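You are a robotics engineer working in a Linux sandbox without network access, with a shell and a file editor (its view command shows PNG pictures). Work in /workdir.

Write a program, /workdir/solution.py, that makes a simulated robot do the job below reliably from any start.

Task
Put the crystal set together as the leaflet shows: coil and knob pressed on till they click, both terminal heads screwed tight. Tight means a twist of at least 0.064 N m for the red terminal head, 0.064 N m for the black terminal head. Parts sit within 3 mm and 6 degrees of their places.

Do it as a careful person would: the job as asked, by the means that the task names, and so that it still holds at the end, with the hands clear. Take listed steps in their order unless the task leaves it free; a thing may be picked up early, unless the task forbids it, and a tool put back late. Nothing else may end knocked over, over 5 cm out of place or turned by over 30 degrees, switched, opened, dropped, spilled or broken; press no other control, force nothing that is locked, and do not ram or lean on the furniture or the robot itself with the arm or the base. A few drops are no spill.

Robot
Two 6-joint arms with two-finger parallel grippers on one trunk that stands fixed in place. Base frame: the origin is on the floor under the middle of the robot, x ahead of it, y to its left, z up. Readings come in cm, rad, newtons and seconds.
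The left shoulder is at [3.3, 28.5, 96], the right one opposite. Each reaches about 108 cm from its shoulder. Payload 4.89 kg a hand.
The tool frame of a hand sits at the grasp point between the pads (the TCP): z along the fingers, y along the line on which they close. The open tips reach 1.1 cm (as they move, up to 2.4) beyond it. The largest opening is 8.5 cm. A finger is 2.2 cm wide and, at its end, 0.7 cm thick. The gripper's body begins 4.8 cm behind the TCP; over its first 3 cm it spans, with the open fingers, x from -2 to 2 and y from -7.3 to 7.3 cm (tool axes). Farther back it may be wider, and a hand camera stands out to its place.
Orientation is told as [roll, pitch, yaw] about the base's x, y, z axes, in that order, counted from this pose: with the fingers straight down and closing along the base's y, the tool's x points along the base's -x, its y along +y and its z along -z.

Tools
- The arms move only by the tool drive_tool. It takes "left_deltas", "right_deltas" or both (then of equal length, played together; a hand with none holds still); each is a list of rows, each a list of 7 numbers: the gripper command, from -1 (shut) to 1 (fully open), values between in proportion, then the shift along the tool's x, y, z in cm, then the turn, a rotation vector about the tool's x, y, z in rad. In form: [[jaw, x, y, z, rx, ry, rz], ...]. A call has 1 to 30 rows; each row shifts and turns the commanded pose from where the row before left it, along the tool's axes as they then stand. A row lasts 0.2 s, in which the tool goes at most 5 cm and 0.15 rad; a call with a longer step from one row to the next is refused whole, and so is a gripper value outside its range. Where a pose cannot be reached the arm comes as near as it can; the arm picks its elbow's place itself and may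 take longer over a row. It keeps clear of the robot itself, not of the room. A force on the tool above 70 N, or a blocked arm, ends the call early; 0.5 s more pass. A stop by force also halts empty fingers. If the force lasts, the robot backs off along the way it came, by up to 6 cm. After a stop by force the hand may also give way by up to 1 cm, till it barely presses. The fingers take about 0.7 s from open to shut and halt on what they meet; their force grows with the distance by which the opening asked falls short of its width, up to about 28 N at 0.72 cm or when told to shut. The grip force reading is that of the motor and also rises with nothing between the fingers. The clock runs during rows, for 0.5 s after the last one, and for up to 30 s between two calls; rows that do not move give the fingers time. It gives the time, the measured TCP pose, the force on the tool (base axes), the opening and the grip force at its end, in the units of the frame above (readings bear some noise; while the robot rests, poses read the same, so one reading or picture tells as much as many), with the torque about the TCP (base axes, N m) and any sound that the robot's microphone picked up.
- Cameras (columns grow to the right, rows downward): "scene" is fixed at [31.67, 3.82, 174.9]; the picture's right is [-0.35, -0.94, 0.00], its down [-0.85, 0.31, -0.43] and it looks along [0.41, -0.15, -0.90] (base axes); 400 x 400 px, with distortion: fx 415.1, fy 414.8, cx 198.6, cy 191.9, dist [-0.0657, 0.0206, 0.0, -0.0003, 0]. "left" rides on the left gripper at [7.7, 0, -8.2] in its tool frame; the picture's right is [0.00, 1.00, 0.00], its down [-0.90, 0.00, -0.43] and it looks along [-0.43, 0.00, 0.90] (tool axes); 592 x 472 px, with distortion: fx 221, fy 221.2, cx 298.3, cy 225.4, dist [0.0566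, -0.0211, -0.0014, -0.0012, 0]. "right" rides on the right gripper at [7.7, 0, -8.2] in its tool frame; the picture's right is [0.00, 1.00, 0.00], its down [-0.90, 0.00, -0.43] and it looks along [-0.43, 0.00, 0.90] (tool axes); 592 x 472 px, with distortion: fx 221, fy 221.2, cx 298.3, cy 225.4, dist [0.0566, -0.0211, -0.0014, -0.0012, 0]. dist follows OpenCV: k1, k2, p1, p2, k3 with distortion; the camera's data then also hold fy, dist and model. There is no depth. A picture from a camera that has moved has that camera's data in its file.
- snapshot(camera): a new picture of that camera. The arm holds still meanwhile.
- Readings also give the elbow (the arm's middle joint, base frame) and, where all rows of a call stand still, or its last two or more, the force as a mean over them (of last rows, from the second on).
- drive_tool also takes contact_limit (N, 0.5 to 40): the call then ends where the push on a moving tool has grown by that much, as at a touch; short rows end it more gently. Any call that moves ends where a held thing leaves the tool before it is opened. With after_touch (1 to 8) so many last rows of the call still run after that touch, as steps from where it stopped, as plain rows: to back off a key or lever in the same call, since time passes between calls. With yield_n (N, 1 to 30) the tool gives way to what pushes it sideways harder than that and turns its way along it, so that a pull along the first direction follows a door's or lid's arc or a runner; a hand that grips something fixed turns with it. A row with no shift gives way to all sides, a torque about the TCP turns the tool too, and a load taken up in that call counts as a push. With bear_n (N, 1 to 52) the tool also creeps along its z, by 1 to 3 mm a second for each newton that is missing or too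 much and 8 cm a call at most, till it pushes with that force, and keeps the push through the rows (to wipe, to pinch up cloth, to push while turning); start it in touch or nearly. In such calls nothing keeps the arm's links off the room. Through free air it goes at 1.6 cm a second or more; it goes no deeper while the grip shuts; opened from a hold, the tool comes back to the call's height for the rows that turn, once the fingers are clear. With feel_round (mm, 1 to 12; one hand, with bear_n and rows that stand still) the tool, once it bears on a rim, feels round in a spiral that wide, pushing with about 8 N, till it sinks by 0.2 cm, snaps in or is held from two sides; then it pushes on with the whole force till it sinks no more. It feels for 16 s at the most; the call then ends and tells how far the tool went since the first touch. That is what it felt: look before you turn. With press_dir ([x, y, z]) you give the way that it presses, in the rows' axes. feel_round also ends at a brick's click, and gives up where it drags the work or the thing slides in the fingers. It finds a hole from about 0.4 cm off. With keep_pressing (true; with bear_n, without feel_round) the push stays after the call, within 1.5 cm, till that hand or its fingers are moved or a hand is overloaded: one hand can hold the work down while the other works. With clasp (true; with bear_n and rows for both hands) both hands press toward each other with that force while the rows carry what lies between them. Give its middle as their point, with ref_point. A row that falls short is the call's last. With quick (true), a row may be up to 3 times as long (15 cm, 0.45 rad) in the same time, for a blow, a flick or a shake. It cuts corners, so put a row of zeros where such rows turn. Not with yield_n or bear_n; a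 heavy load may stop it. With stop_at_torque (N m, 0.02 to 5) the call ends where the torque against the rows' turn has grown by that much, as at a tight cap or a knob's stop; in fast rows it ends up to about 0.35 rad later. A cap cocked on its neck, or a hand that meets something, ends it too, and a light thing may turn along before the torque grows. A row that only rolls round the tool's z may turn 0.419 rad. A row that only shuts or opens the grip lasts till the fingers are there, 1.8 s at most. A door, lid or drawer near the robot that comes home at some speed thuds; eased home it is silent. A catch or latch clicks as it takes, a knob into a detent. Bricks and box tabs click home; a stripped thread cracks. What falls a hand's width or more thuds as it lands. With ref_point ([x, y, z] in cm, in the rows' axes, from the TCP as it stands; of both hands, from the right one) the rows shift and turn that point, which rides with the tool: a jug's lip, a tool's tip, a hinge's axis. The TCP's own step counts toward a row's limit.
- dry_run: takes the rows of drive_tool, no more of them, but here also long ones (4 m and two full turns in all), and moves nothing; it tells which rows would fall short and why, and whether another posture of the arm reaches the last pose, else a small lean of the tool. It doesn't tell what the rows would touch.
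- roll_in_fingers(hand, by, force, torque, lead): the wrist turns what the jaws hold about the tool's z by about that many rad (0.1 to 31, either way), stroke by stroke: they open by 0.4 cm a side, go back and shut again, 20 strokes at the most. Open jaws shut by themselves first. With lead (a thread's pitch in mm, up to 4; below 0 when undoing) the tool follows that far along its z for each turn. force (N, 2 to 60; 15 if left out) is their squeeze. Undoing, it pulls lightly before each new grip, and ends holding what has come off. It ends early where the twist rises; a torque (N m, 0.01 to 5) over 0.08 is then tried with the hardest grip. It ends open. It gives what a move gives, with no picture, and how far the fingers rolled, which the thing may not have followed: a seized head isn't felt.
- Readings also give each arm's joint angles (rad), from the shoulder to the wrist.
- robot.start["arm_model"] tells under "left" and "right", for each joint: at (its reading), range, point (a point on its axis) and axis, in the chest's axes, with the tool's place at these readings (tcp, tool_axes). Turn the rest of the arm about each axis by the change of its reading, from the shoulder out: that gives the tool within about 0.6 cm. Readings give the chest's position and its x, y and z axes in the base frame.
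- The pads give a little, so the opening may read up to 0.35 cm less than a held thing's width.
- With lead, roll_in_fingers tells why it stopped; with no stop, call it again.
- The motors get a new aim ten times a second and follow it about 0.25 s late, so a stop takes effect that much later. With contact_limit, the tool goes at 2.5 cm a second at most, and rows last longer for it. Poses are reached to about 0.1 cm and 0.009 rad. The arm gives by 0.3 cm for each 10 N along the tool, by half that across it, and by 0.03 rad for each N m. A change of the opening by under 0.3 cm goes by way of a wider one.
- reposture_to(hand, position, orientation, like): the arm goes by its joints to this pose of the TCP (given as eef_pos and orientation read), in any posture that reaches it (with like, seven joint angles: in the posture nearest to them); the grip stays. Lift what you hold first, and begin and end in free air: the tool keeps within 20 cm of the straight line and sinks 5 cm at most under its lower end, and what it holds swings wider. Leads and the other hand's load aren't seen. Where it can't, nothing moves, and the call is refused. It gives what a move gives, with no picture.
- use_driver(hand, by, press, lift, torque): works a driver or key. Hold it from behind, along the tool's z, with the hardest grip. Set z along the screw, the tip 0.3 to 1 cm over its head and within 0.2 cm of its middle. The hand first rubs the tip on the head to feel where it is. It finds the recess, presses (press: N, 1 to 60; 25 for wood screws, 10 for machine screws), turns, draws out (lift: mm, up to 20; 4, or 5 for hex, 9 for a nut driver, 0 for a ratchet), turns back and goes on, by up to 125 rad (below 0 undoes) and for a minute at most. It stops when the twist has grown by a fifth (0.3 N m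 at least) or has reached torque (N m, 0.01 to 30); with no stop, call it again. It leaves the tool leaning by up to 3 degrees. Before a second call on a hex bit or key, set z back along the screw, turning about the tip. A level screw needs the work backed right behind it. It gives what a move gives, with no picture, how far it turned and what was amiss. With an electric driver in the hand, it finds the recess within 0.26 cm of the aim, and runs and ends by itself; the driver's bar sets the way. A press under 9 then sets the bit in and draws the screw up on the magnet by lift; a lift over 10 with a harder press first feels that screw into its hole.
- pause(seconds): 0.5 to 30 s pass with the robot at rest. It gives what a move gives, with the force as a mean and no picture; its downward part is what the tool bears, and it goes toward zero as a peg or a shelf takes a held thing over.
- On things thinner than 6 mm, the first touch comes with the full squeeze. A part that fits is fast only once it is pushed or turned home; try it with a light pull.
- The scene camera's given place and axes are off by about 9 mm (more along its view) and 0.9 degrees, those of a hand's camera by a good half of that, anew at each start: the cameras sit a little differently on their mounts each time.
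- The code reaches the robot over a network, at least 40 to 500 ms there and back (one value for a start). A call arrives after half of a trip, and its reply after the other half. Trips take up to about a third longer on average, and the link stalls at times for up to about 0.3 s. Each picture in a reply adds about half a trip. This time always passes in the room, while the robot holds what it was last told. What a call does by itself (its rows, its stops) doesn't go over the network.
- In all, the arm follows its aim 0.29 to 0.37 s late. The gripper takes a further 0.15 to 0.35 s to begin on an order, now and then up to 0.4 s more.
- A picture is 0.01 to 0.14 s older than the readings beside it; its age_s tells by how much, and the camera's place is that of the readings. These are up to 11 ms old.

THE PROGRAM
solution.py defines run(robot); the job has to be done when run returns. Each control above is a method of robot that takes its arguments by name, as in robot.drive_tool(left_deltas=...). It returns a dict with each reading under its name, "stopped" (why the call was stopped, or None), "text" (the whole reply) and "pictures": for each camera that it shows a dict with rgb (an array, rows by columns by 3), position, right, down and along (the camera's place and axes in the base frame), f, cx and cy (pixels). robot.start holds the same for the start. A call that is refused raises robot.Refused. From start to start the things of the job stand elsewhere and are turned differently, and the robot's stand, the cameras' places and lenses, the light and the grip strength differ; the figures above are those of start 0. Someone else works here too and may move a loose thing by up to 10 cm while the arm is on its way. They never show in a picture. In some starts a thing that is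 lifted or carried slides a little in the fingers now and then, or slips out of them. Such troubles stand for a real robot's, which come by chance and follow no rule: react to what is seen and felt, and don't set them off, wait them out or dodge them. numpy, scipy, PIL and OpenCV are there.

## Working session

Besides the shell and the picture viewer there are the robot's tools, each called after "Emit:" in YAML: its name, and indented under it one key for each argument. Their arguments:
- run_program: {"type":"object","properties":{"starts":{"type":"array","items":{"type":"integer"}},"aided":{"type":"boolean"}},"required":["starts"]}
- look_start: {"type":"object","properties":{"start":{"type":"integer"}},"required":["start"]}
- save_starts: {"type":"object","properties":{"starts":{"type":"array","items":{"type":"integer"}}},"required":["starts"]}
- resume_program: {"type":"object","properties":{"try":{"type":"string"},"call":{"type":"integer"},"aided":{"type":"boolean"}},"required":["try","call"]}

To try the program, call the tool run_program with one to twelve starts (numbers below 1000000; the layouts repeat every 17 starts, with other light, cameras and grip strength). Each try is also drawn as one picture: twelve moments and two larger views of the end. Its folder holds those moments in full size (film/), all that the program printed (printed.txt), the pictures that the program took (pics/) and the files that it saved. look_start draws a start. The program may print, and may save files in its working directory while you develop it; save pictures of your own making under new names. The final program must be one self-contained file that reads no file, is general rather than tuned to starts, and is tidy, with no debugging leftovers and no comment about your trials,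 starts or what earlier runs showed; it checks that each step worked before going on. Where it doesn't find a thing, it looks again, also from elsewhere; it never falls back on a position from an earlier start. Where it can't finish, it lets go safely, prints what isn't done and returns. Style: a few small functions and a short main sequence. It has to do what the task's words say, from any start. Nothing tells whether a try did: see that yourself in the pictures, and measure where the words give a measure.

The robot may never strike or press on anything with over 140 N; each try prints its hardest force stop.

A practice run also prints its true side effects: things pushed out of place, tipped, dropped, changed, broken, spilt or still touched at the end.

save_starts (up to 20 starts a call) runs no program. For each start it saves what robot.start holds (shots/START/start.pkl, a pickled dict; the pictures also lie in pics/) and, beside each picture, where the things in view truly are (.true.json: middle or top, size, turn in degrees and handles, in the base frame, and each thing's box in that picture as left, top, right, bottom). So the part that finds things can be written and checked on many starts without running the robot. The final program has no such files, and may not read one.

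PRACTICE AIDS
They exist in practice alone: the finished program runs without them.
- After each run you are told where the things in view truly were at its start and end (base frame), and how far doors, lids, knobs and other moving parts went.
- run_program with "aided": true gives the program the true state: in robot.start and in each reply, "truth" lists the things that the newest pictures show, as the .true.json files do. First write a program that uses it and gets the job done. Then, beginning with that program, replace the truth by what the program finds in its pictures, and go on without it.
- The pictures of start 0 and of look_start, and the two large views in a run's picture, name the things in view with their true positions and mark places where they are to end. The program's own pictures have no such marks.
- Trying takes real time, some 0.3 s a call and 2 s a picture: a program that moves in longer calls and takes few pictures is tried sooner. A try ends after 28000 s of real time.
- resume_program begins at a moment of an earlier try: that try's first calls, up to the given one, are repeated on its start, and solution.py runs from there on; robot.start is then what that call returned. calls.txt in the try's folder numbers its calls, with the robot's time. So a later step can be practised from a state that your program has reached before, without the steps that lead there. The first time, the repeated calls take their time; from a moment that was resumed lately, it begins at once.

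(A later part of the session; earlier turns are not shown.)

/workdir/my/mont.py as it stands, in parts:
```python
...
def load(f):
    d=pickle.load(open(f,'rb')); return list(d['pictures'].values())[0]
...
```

View /workdir/runs/030_start341/film.png

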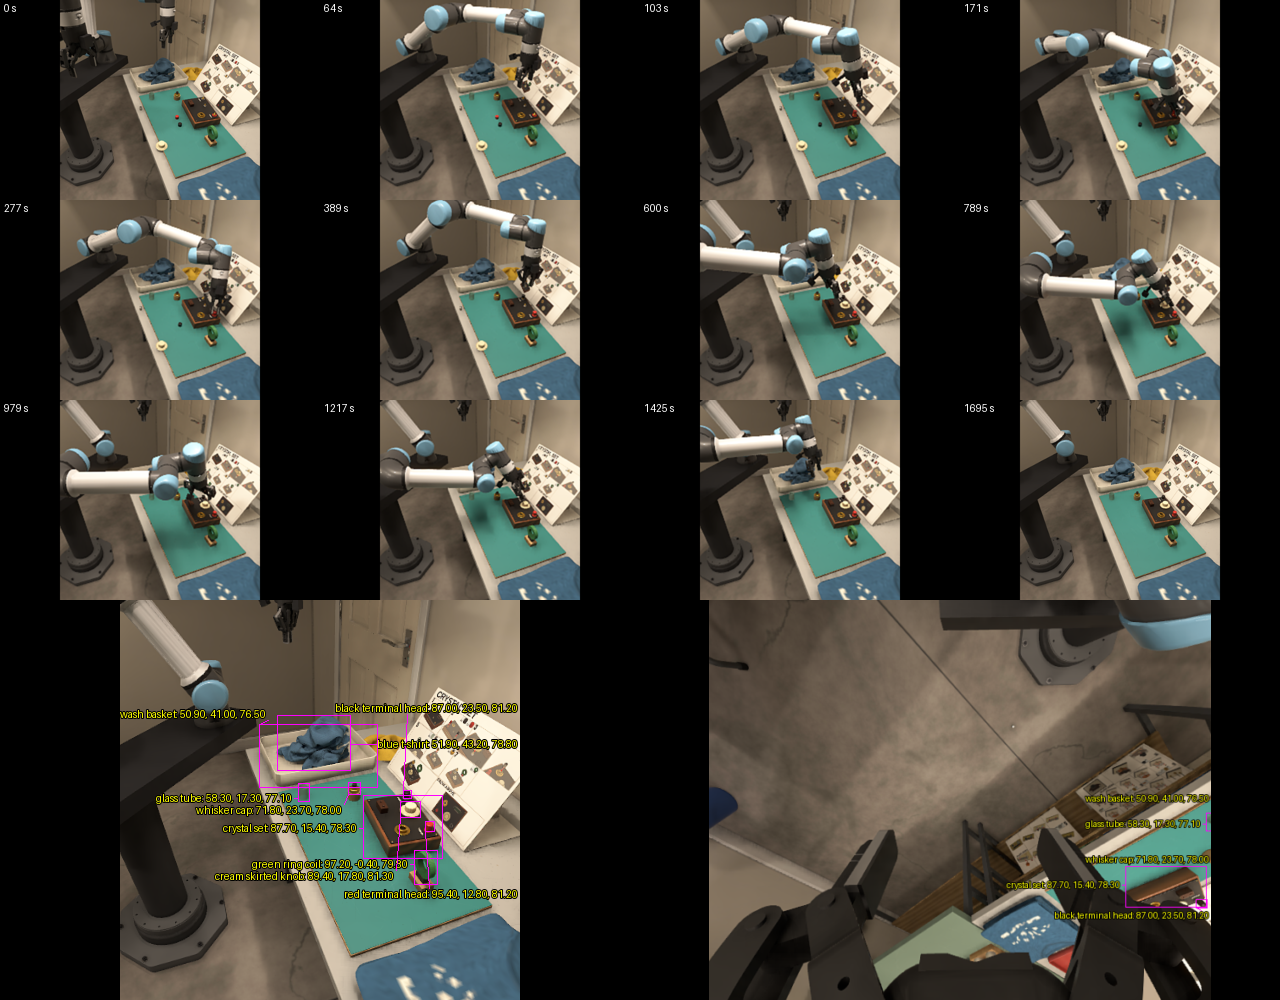

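View /workdir/my/v.png

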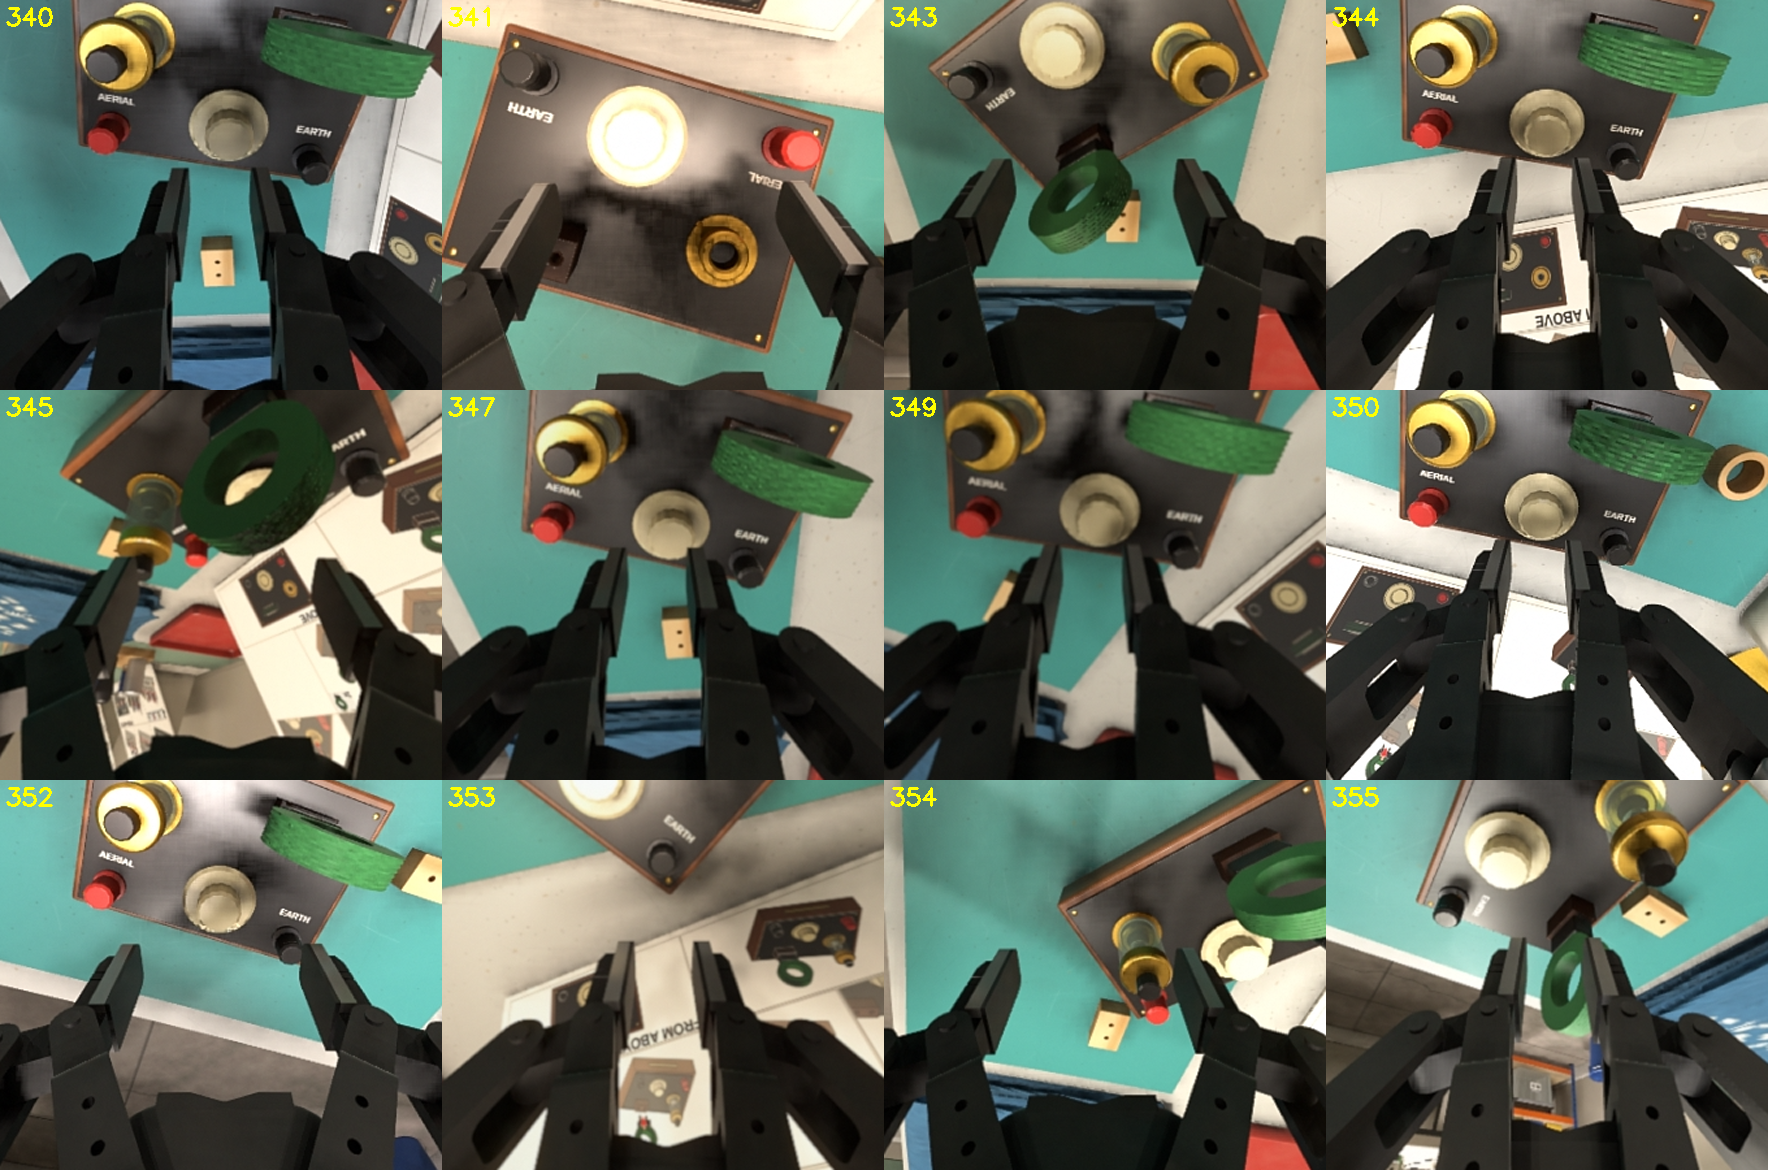

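```bash
cd /workdir; cat my/mt.py; python3 - <<'E'
import json,glob
for f in sorted(glob.glob('runs/030_start341/pics/*.json')):
    n=int(f.split('/')[-1][:3])
    if 150<n<400:
        d=json.load(open(f)); print(f.split('/')[-1], [round(x,1) for x in d.get('position',[])], [round(x,2) for x in d.get('along',[])])
E
sed -n 225,300p runs/030_start341/calls.txt | tr '\n' ';'
```

```text
import sys,glob,cv2,numpy as np
run,a,b=sys.argv[1],int(sys.argv[2]),int(sys.argv[3]); ims=[]
for f in sorted(glob.glob(f'/workdir/runs/{run}/pics/*.png'),key=lambda s:int(s.split('/')[-1].split('_')[0])):
    n=int(f.split('/')[-1].split('_')[0])
    if a<=n<=b:
        im=cv2.resize(cv2.imread(f)[100:400,150:450],(220,220),interpolation=cv2.INTER_AREA); cv2.putText(im,str(n),(3,16),0,.6,(0,255,255),2); ims.append(im)
while len(ims)%8: ims.append(ims[0]*0)
cv2.imwrite('/workdir/my/v.png',np.vstack([np.hstack(ims[i:i+8]) for i in range(0,len(ims),8)]))
196_left.json [89.8, 21.9, 97.3] [0.36, -0.58, -0.73]
198_left.json [86.1, 7.9, 97.5] [0.6, 0.32, -0.74]
200_left.json [79.1, 8.7, 94.0] [0.17, -0.4, -0.9]
202_left.json [75.9, 1.5, 94.0] [0.41, 0.14, -0.9]
204_left.json [74.5, -0.4, 89.0] [0.37, 0.22, -0.9]
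209_left.json [74.8, -0.4, 85.8] [0.37, 0.22, -0.9]
212_left.json [79.9, 20.5, 94.9] [0.39, 0.17, -0.9]
221_left.json [83.7, 27.9, 99.7] [0.26, -0.34, -0.9]
223_left.json [82.5, 20.5, 99.8] [0.36, 0.23, -0.9]
225_left.json [80.1, 20.3, 94.4] [0.38, 0.19, -0.9]
286_left.json [83.7, 27.9, 99.8] [0.26, -0.34, -0.9]
289_left.json [82.5, 20.5, 99.8] [0.36, 0.23, -0.9]
291_left.json [76.5, -5.9, 94.0] [0.1, -0.42, -0.9]
293_left.json [72.2, -11.9, 94.3] [0.42, 0.07, -0.9]
295_left.json [70.5, -6.8, 87.8] [0.52, -0.3, -0.8]
299_left.json [70.6, -7.2, 84.8] [0.52, -0.3, -0.8]
302_left.json [80.6, 18.7, 93.4] [0.6, -0.07, -0.8]
313_left.json [86.5, 22.5, 99.2] [0.24, -0.36, -0.9]
315_left.json [84.7, 15.2, 99.5] [0.38, 0.21, -0.9]
317_left.json [55.4, 12.3, 93.7] [0.11, -0.41, -0.9]
319_left.json [51.5, 5.7, 93.0] [0.42, 0.08, -0.9]
322_left.json [63.4, 13.3, 87.3] [-0.43, -0.43, -0.8]
326_left.json [63.5, 13.4, 84.1] [-0.43, -0.43, -0.8]
335_right.json [80.8, -17.4, 99.3] [0.31, 0.3, -0.9]
337_right.json [67.7, -3.5, 100.5] [0.31, 0.3, -0.9]
339_right.json [55.0, 8.6, 99.6] [0.31, 0.3, -0.9]
341_right.json [59.9, 28.0, 96.7] [0.68, -0.02, -0.74]
344_right.json [76.2, 4.9, 96.8] [0.49, 0.47, -0.74]
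346_right.json [93.0, -18.2, 91.2] [0.26, 0.83, -0.5]
348_right.json [78.6, -12.6, 99.8] [0.43, 0.03, -0.9]
350_right.json [66.2, -0.4, 99.9] [0.43, 0.04, -0.9]
352_right.json [53.1, 12.8, 100.1] [0.43, 0.04, -0.9]
354_right.json [59.8, 28.3, 96.6] [0.67, -0.08, -0.74]
356_right.json [72.5, 12.6, 96.9] [0.68, 0.05, -0.73]
358_right.json [88.4, -12.6, 93.9] [0.5, 0.6, -0.62]
360_right.json [85.0, 2.5, 93.6] [0.13, 0.77, -0.62]
362_right.json [76.3, 7.3, 100.2] [0.56, 0.39, -0.73]
364_right.json [74.4, 17.1, 93.6] [0.76, -0.15, -0.63]
367_right.json [73.8, 16.6, 92.4] [0.77, 0.39, -0.5]
369_right.json [83.4, 8.5, 92.5] [0.17, 0.85, -0.5]
371_right.json [83.9, 22.6, 100.2] [0.0, 0.0, -1.0]
373_right.json [80.8, 8.8, 93.2] [0.33, 0.8, -0.51]
375_right.json [71.5, 20.7, 92.9] [0.85, 0.15, -0.5]
381_right.json [80.4, -17.0, 99.4] [0.31, 0.3, -0.9]
383_right.json [67.9, -3.8, 100.3] [0.31, 0.3, -0.9]
385_right.json [55.2, 8.7, 99.6] [0.31, 0.3, -0.9]
388_right.json [59.0, 28.2, 96.6] [0.68, -0.02, -0.74]
390_right.json [76.9, 5.0, 96.8] [0.48, 0.47, -0.74]
392_right.json [92.9, -18.4, 91.3] [0.26, 0.83, -0.5]
394_right.json [85.3, -19.5, 100.3] [0.04, 0.43, -0.9]
396_right.json [73.0, -7.3, 99.7] [0.04, 0.43, -0.9]
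398_right.json [60.0, 6.1, 99.8] [0.04, 0.43, -0.9]
225 468.3 s drive_tool;226 469.7 s drive_tool;227 473.0 s drive_tool;228 474.0 s drive_tool;229 475.3 s drive_tool;230 478.7 s drive_tool;231 480.1 s drive_tool;232 483.4 s drive_tool;233 484.4 s drive_tool;234 485.7 s drive_tool;235 488.3 s drive_tool;236 489.6 s drive_tool;237 491.6 s drive_tool;238 492.5 s drive_tool;239 494.1 s drive_tool;240 495.1 s drive_tool;241 496.0 s drive_tool;242 497.0 s drive_tool;243 497.9 s drive_tool;244 499.1 s drive_tool;245 500.6 s drive_tool;246 507.4 s drive_tool;247 507.5 s snapshot;248 510.9 s drive_tool;249 511.0 s snapshot;250 515.3 s drive_tool;251 515.4 s snapshot;252 519.0 s drive_tool;253 519.1 s snapshot;254 521.8 s drive_tool;255 521.9 s snapshot;256 523.5 s drive_tool;257 525.1 s drive_tool;258 527.1 s drive_tool;259 527.2 s snapshot;260 528.8 s drive_tool;261 531.6 s drive_tool;262 531.7 s snapshot;263 533.5 s drive_tool;264 534.7 s drive_tool;265 537.5 s drive_tool;266 539.8 s drive_tool;267 542.6 s drive_tool;268 544.9 s drive_tool;269 546.3 s drive_tool;270 547.8 s drive_tool;271 550.3 s drive_tool;272 550.4 s snapshot;273 553.8 s drive_tool;274 554.0 s snapshot;275 559.2 s drive_tool;276 559.2 s snapshot;277 562.7 s drive_tool;278 562.8 s snapshot;279 568.9 s drive_tool;280 569.0 s snapshot;281 570.7 s drive_tool;282 572.1 s drive_tool;283 573.6 s drive_tool;284 573.7 s snapshot;285 575.3 s drive_tool;286 577.4 s drive_tool;287 578.8 s drive_tool;288 580.3 s drive_tool;289 581.7 s drive_tool;290 585.6 s drive_tool;291 586.6 s drive_tool;292 591.1 s drive_tool;293 591.2 s snapshot;294 593.2 s drive_tool;295 593.3 s snapshot;296 595.3 s drive_tool;297 595.3 s snapshot;298 597.7 s drive_tool;299 598.0 s snapshot;300 600.4 s drive_tool;
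```

```bash
cd /workdir; python3 - <<'E'
import cv2,numpy as np
d='runs/030_start341/pics/'
ims=[cv2.imread(d+n+'.png') for n in ['317_left','319_left','322_left','326_left','337_right','339_right']]
cv2.imwrite('my/v.png',np.vstack([np.hstack(ims[:3]),np.hstack(ims[3:])]))
E
cat my/room.py
```

```text
# ---------------------------------------------------------------- keeping clear

Block = namedtuple("Block", "x y yaw half_x half_y top radius")


def block(frame, x, y, half_x, half_y, top, radius=0.0):
    """An upright box with rounded corners that reaches down to the floor."""
    return Block(*frame.apply([x, y, 0])[:2], frame.yaw, half_x, half_y, top, radius)


def surroundings(board):
    """Table, board and holders, and room left for whatever stands behind the board and at its ends."""
    blocks = [block(board, 0, 0, 90, 90, TABLE_Z), block(board, 0, 0, *BOARD_HALF, BOARD_Z),
              block(board, *CAP.holder[:2], 0, 0, 77.7, 1.9), block(board, *COIL.holder[:2], 3.0, 1.3, 77.0)]
    blocks += [block(board, 0, y + 30, 90, 30, top) for y, top in ((18.5, 80), (22, 87), (26, 94), (30, 101))]
    return blocks + [block(board, x, 10, 30, 33, top) for x, top in ((-59.7, 79.5), (-66, 90), (59.2, 79))]


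def base_blocks(base):
    studs = ((SEAT, 79.9, 1.9), (SEAT, 80.6, 1.15), (SHAFT, 81.3, 0.6), (RED_POST, 80.0, 1.1), (RED_POST, 81.5, 0.3),
             (BLACK_POST, 80.0, 1.1), (BLACK_POST, 81.5, 0.3))
    return [block(base, 0, 0, *BASE_HALF, PANEL_Z), block(base, *SOCKET, 1.8, 1.0, 81.4),
            *(block(base, *spot, 0, 0, top, radius) for spot, top, radius in studs)]


def part_block(part, pose):
    frame = Pose(middle(part, pose) * [1, 1, 0], turn("z", pose.yaw))
    half_x, half_y, top = abs((frame.inverse() @ pose).apply(body(part))).max(0)
    radius = min(half_x, half_y) if pose.tilt < 0.1 else 0.0
    return block(frame, 0, 0, half_x - radius, half_y - radius, top, radius)


def distances(points, blocks):
    """Distance of each point (rows) from each block (columns)."""
    x, y, yaw, half_x, half_y, top, radius = np.transpose(blocks)
    dx, dy, dz = points[:, :1] - x, points[:, 1:2] - y, points[:, 2:] - top
    u = abs(dx * np.cos(yaw) + dy * np.sin(yaw)) - half_x
    v = abs(dy * np.cos(yaw) - dx * np.sin(yaw)) - half_y
    beside = np.hypot(u.clip(0), v.clip(0)) + np.maximum(u, v).clip(None, 0) - radius
    return np.hypot(beside.clip(0), dz.clip(0)) + np.maximum(beside, dz).clip(None, 0)


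@lru_cache
def hand_shape(gap):
    """Points on the gripper and its camera in tool axes, each with the room that it must keep."""
    tip, half = tip_length(gap), gap / 2
    finger = [(half + y, tip - z) for y, z in ((0, 0), (0.7, 0), (1.35, 0.7), (0, 2), (1.35, 2))]
    links = [(half + 1.4, tip - 3.8), *np.linspace((half + 3.3, tip - 4.2), (7.4, -6.5), 4)]
    palm = [(0, -4.8), (1.5, -4.8), (3, -4.8), (4.5, -4.8), (7.4, -7.8), (7.4, -9)]
    camera_and_motor = [(6.7, -8.9), (8.6, -8.1), (10.2, -10.8), (-3.2, -8), (-5.6, -8)]
    outlines = (finger, 1.1, 0.05), (links, 1.6, 0.5), (palm, 2.0, 0.6)
    points = [(x * width, y, z, room) for outline, width, room in outlines for y, z in outline for x in (-1, 0, 1)]
    points += [(x, y, z, 0.8) for x, z in camera_and_motor for y in (0, 2)]
    points += [(0, 0, z, 4.7) for z in (-12, -16, -20)]
    return np.unique(np.vstack([points, np.multiply(points, [1, -1, 1, 1])]), axis=0)


def clearances(side, tool, gap, blocks, load=()):
    """The room that hand, wrist and load (points in tool axes) have to spare at each block."""
    shape = hand_shape(gap)
    points = np.vstack([tool.apply(np.vstack([shape[:, :3], *load])), posture(side, tool).housings])
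    margins = np.r_[shape[:, 3], np.zeros(len(load)), 7, 7, 7]
    return (distances(points, blocks) - margins[:, None]).min(0)


def route(side, start, goal, gap, blocks, load=()):
    """Poses that lead up, across and down, no higher than needed."""
    for level in np.arange(min(start.p[2], goal.p[2], 111), 112, 1.5):
        ends = [within_reach(side, pose.shifted(UP * max(level - pose.p[2], 0))) for pose in (start, goal)]
        across = sweep(side, *ends, step=1.5)
        if all(clearances(side, pose, gap, blocks, load).min() > 1.5 for pose in [ends[0]] + across):
            break
    legs = zip([start] + ends, ends + [goal])
    return [pose for a, b in legs if np.abs(a.step_to(b)).max() > 1e-4 for pose in sweep(side, a, b)] + [goal]


def hidden(target, tool, blocks):
    """Whether something stands between the hand's camera and the target."""
    sight = target + np.arange(3.0, 14)[:, None] * unit(tool.apply(HAND_CAMERA.p) - target)
    return distances(sight, blocks).min() < 1.2


def viewpoint(side, target, yaw, slant, distance, gap, blocks):
    """A tool pose from which the hand's camera sees the target, from near that yaw, lean and distance."""
    options = []
    for turned, lean in product(np.arange(-3, 3.1, 0.3), np.arange(-0.45, 0.65, 0.15)):
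        R = tool_axes(yaw + turned, lean)
        wanted = Pose(target - R @ (HAND_CAMERA.p + distance * unit(np.array([-0.3, 0, 1]))), R)
        tool = within_reach(side, wanted)
        if abs(posture(side, tool).wrist_angle) < WRIST_RANGE and clearances(side, tool, gap, blocks).min() > 1.5:
            cost = abs(turned) + 1.5 * abs(lean - slant) + 0.2 * np.linalg.norm(tool.p - wanted.p)
            options.append((cost + 1.5 * hidden(target, tool, blocks), tool))
    if not options:
        raise Trouble("there is no room to look")
    return min(options, key=itemgetter(0))[1]
```

View /workdir/my/v.png

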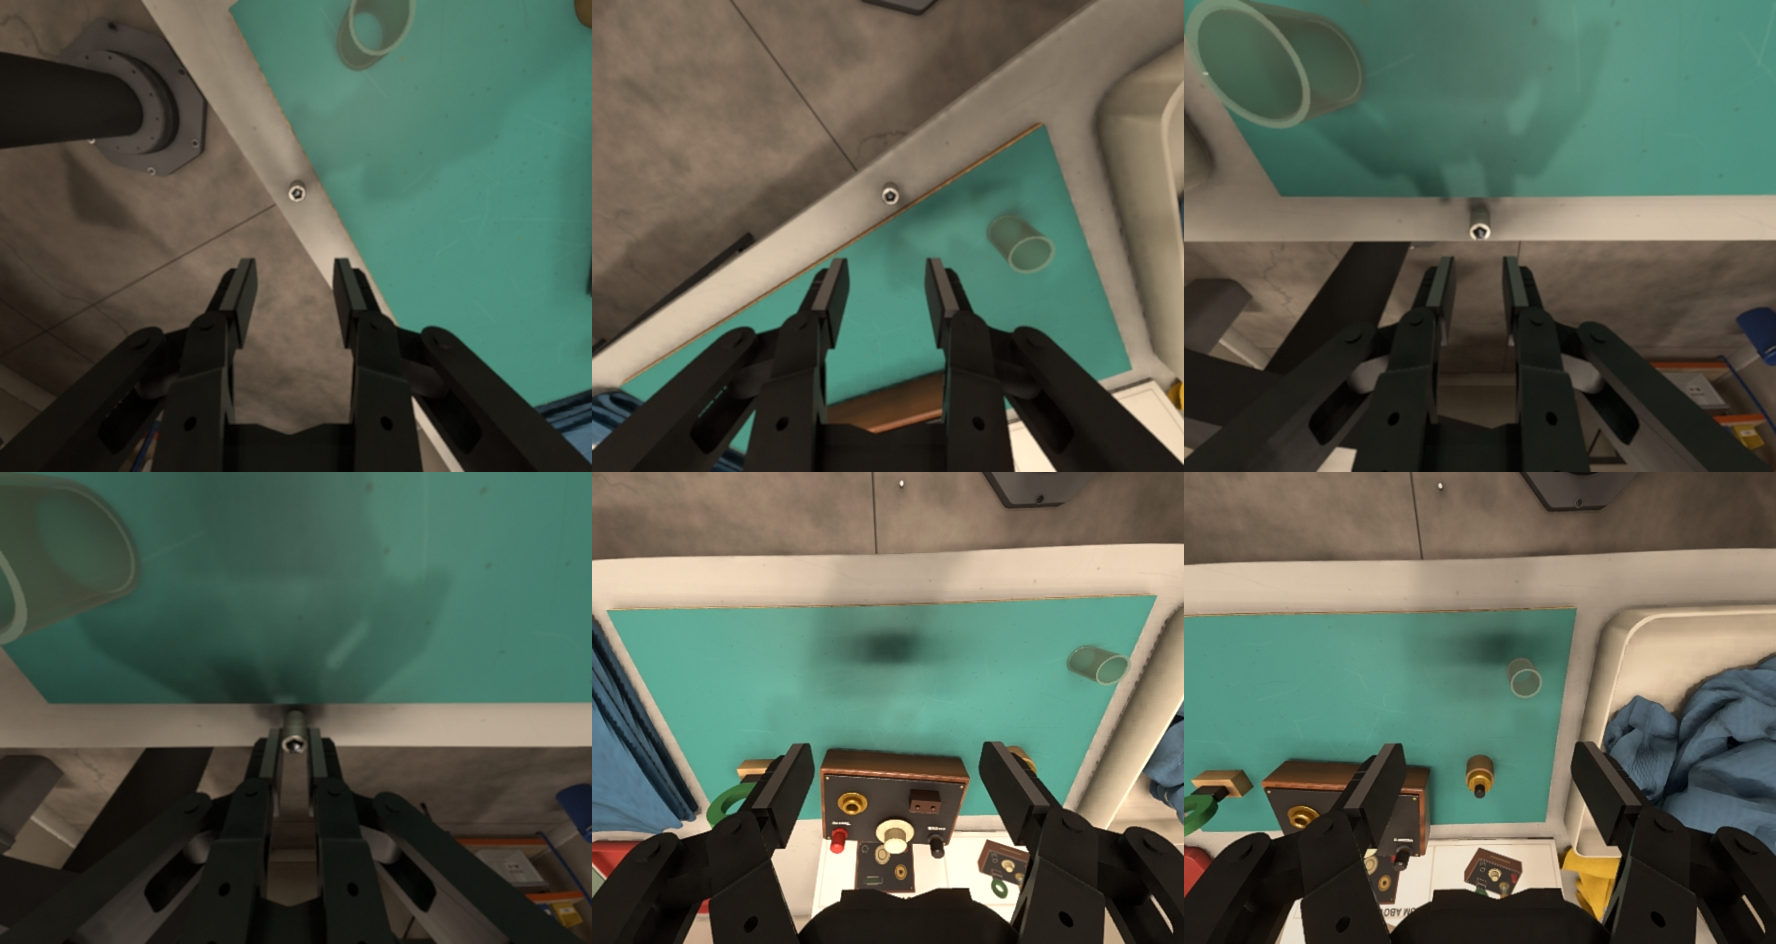

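```bash
cd /workdir; python3 my/mt.py 030_start354 0 700; cp my/v.png my/v2.png; python3 my/mt.py 030_start347 0 700; cat my/cam.py my/edges.py
```

```text
# ---------------------------------------------------------------- pictures

HAND_CAMERA = Pose([7.7, 0.0, -8.2], turn("y", -0.444) @ turn("z", np.pi / 2))


def tip_length(gap):
    """How far the finger tips reach beyond the TCP."""
    return math.sqrt(5.7 ** 2 - (gap / 2 - 0.6) ** 2) - 3.27


class View:
    """A picture with its camera. All views of a camera share one correction of how it is mounted."""

    def __init__(self, picture, mount, gap=None):
        self.image = balanced(cv2.GaussianBlur(picture["rgb"].astype(np.float32), (0, 0), 0.5))
        axes = np.array([picture["right"], picture["down"], picture["along"]]).T
        self.given = Pose(picture["position"], Rotation.from_matrix(axes).as_matrix())
        self.focus = np.array([picture["f"], picture.get("fy", picture["f"])])
        self.middle = np.array([picture["cx"], picture["cy"]])
        self.distortion = picture.get("dist", np.zeros(5))
        self.mount, self.gap = mount, gap

    @property
    def camera(self):
        return self.given.stepped(self.mount)

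    @property
    def tool(self):
        return self.given @ HAND_CAMERA.inverse()

    def within(self, frame):
        """The same view, for points that are told in another frame."""
        view = copy.copy(self)
        view.given = frame.inverse() @ self.given
        return view

    def project(self, points):
        """Pixels of points in the base frame; those far outside the view get pixels outside the picture."""
        q = self.camera.inverse().apply(points)
        x, y = np.moveaxis(np.clip(q[..., :2] / np.maximum(q[..., 2:], 1e-3), -1.5, 1.5), -1, 0)
        k1, k2, p1, p2, k3 = self.distortion
        r2 = x * x + y * y
        gain = np.where(q[..., 2] > 0, 1 + r2 * (k1 + r2 * (k2 + r2 * k3)), 1e3)
        bent = [x * gain + 2 * p1 * x * y + p2 * (r2 + 2 * x * x), y * gain + p1 * (r2 + 2 * y * y) + 2 * p2 * x * y]
        return np.stack(bent, -1) * self.focus + self.middle

    def shows(self, pixels):
        """Which pixels lie in the picture and not on the hand's own fingers."""
        column, row = pixels[..., 0], pixels[..., 1]
        height, width = self.image.shape[:2]
        inside = (column > 2) & (column < width - 3) & (row > 2) & (row < height - 3)
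        if self.gap is None:
            return inside
        tip, half = tip_length(self.gap), self.gap / 2
        corners = [[1.1, -half, tip], [1.1, half, tip], [-1.1, -half, tip], [-1.1, half, tip]]
        near_left, near_right, far_left, far_right = self.project(self.tool.apply(corners))
        between = (column > far_left[0] + 3) & (column < far_right[0] - 3) & (row < 390)
        return inside & (between | (row < min(near_left[1], near_right[1]) - 4))

    def colours(self, pixels):
        flat = pixels.reshape(-1, pixels.shape[-2], 2).astype(np.float32)
        return cv2.remap(self.image, flat, None, cv2.INTER_LINEAR).reshape(*pixels.shape[:-1], 3)


def grid(xs, ys, z):
    x, y = np.meshgrid(xs, ys)
    return np.stack([x, y, np.full_like(x, z, float)], -1)


def hsv(colours):
    """Hue in degrees, saturation and value from 0 to 1."""
    flat = (np.asarray(colours, np.float32) / 255).reshape(1, -1, 3)
    return np.moveaxis(cv2.cvtColor(flat, cv2.COLOR_RGB2HSV).reshape(np.shape(colours)), -1, 0)


def tint(hue_from, hue_to, saturations=(0, 1), values=(0, 1)):
    """A test for colours within these ranges of hue, saturation and value. The hue of a near grey does not count."""
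    def test(colours):
        hue, saturation, value = hsv(colours)
        right_hue = ((hue - hue_from) % 360 <= hue_to - hue_from) | (saturation < 0.12)
        return right_hue & (saturation == saturation.clip(*saturations)) & (value == value.clip(*values))
    return test


TEAL, BOARD_COLOUR = tint(135, 192, (0.25, 1), (0.12, 1)), np.array([88, 160, 146], np.float32)


def balanced(image):
    """Takes out the cast of the light and the camera, going by the teal board if enough of it shows."""
    board = image[TEAL(image)]
    return (image * BOARD_COLOUR / np.median(board, 0)).clip(0, 255) if board.size > 0.03 * image.size else image


def mean_over(views, points, measure):
    """The mean of measure(colours) at each point, over the views that show it."""
    total, count = 0.0, 0.0
    for view in views:
        pixels = view.project(points)
        seen = view.shows(pixels)
        total, count = total + seen * measure(view.colours(pixels)), count + seen
    return total / np.maximum(count, 1)


# ---------------------------------------------------------------- fitting shapes to pictures

def ring(radius, z, x=0.0, y=0.0):
    """Points on a level circle, each followed by the circle's direction there."""
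    angle = np.linspace(0, 2 * np.pi, int(np.clip(radius * 24, 10, 48)), endpoint=False)
    c, s = np.cos(angle), np.sin(angle)
    return np.c_[x + radius * c, y + radius * s, z + 0 * c, -s, c, 0 * c]


def segment(start, end):
    start, end = np.array(start, float), np.array(end, float)
    count = int(np.clip(np.linalg.norm(end - start) * 4, 1, 24))
    shares = 0.04 + 0.92 * (np.arange(count)[:, None] + 0.5) / count
    return np.c_[start + shares * (end - start), np.tile(unit(end - start), (count, 1))]


def rectangle(half_x, half_y, z, x=0.0, y=0.0):
    corners = [(x + i * half_x, y + j * half_y, z) for i, j in ((-1, -1), (1, -1), (1, 1), (-1, 1))]
    return np.vstack([segment(a, b) for a, b in zip(corners, corners[1:] + corners[:1])])


class Shape:
    """A solid of revolution, given as (radius, height) corners of its side, and further edges on it."""

    def __init__(self, side=(), marks=(), glass=False, frame=Pose([0, 0, 0])):
        self.side, self.glass, self.frame = np.reshape(side, (-1, 2)), glass, frame
        rims = [ring(radius, z) for radius, z in self.side if radius > 0.2]
        self.sharp = np.vstack(rims + list(marks))

    def placed(self, pose):
        shape = copy.copy(self)
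        shape.frame = pose @ self.frame
        return shape

    def hides(self, points, eye):
        """Which points have the solid between them and the eye."""
        if self.glass or not len(self.side):
            return np.zeros(len(points), bool)
        points, eye = self.frame.inverse().apply(points), self.frame.inverse().apply(eye)
        rays = points[:, None] + unit(eye - points)[:, None] * np.geomspace(0.12, 12, 28)[:, None]
        radius = np.interp(rays[..., 2], self.side[:, 1], self.side[:, 0], left=0, right=0)
        return (np.hypot(rays[..., 0], rays[..., 1]) < radius - 0.004).any(1)

    def edges(self, eye):
        """The edges and outlines that show from the eye."""
        edges = [self.sharp]
        x, y, _ = self.frame.inverse().apply(eye)
        for (r0, z0), (r1, z1) in zip(self.side, self.side[1:]):
            if r0 == r1 and 0.2 < r0 < 0.5 * math.hypot(x, y):
                for angle in math.atan2(y, x) + np.array([-1, 1]) * math.acos(r0 / math.hypot(x, y)):
                    spot = r0 * math.cos(angle), r0 * math.sin(angle)
                    edges.append(segment((*spot, z0), (*spot, z1)))
        edges = np.vstack(edges)
        points, directions = self.frame.apply(edges[:, :3]), edges[:, 3:] @ self.frame.R.T
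        seen = ~self.hides(points, eye)
        return points[seen], directions[seen]


def match_edges(view, shape, pose, window, cover=()):
    """Looks across each visible edge of the shape for the likeliest edge in the picture, up to window pixels away."""
    eye = view.camera.p
    points, directions = shape.edges(pose.inverse().apply(eye))
    points, directions = pose.apply(points), directions @ pose.R.T
    seen = view.shows(view.project(points))
    for other, place in cover:
        seen &= ~other.hides(place.inverse().apply(points), place.inverse().apply(eye))
    points, directions = points[seen], directions[seen]
    if not len(points):
        return points, points, np.zeros(0), np.zeros(0)
    nudges = np.array([0 * points, directions, *(0 * points + np.eye(3)[:, None])])
    pixels, ahead, *nudged = view.project(points + 0.01 * nudges)
    along = unit(ahead - pixels)
    across = along[:, ::-1] * [1, -1]
    steps = np.arange(-window - 1, window + 1.01, 0.5)
    samples = pixels[:, None] + steps[:, None] * across[:, None]
    before, after = view.colours(samples - 0.6 * along[:, None]), view.colours(samples + 0.6 * along[:, None])
    profile = np.log(before + after + 60)
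    slope = np.linalg.norm(profile[:, 2:] - profile[:, :-2], axis=2)
    sideways = np.linalg.norm(np.log((after + 30) / (before + 30)), axis=2)[:, 2:-2] / 1.2
    left, here, right = slope[:, :-2], slope[:, 1:-1], slope[:, 2:]
    strengths = (here - sideways).clip(0) * (here >= left) * (here >= right)
    offsets = steps[2:-2] + 0.25 * (left - right) / np.minimum(left - 2 * here + right, -1e-6)
    best = np.arange(len(points)), np.argmax(np.sqrt(strengths) * np.exp(-(steps[2:-2] / window) ** 2), 1)
    gradients = 100 * ((np.array(nudged) - pixels) * across).sum(2).T
    return points, gradients, offsets[best].clip(-window, window), strengths[best]


def fit(shape, pose, views, freedom, windows, cover=(), mount_freedom=0.0):
    """Moves the pose until the shape's edges lie on those in the views.

    freedom tells how far it may be expected to shift along and turn about x, y and z of the base frame,
    mount_freedom the same for the mount of the one camera that took the views.
    """
    scale = np.r_[freedom, mount_freedom * np.array([1, 1, 1, 0.02, 0.02, 0.02])]
    moved = np.zeros(12)
    for window in windows:
        rows, misses, weights = [], [], []
        for view in views:
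            points, gradients, offsets, strengths = match_edges(view, shape, pose, window, cover)
            camera = view.camera
            rows.append(np.c_[gradients, np.cross(points - pose.p, gradients),
                              -gradients @ view.given.R, -np.cross(points - camera.p, gradients) @ camera.R] * scale)
            misses.append(offsets)
            weights.append(strengths ** 2 / (strengths ** 2 + 0.04 ** 2))
        rows, misses, weights = np.vstack(rows), np.concatenate(misses), np.concatenate(weights)
        step = np.zeros(12)
        for _ in range(4):
            trust = weights / (1 + ((misses - rows @ step) / (0.25 * window)) ** 2) / window ** 2
            step = np.linalg.solve(rows.T * trust @ rows + np.eye(12), rows.T @ (trust * misses) - moved)
        moved += step
        step *= scale
        pose = Pose(pose.p + step[:3], spin(step[3:6]) @ pose.R)
        views[0].mount += step[6:]
    return pose


def support(shape, pose, views, cover=()):
    """How well the views bear out the shape's edges, from 0 to 1."""
    _, _, offsets, strengths = map(np.concatenate, zip(*(match_edges(view, shape, pose, 1.5, cover) for view in views)))
    borne = strengths ** 2 / (strengths ** 2 + 0.03 ** 2) * np.exp(-(offsets / 0.9) ** 2)
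    return borne.sum() / max(len(borne), 25)
```

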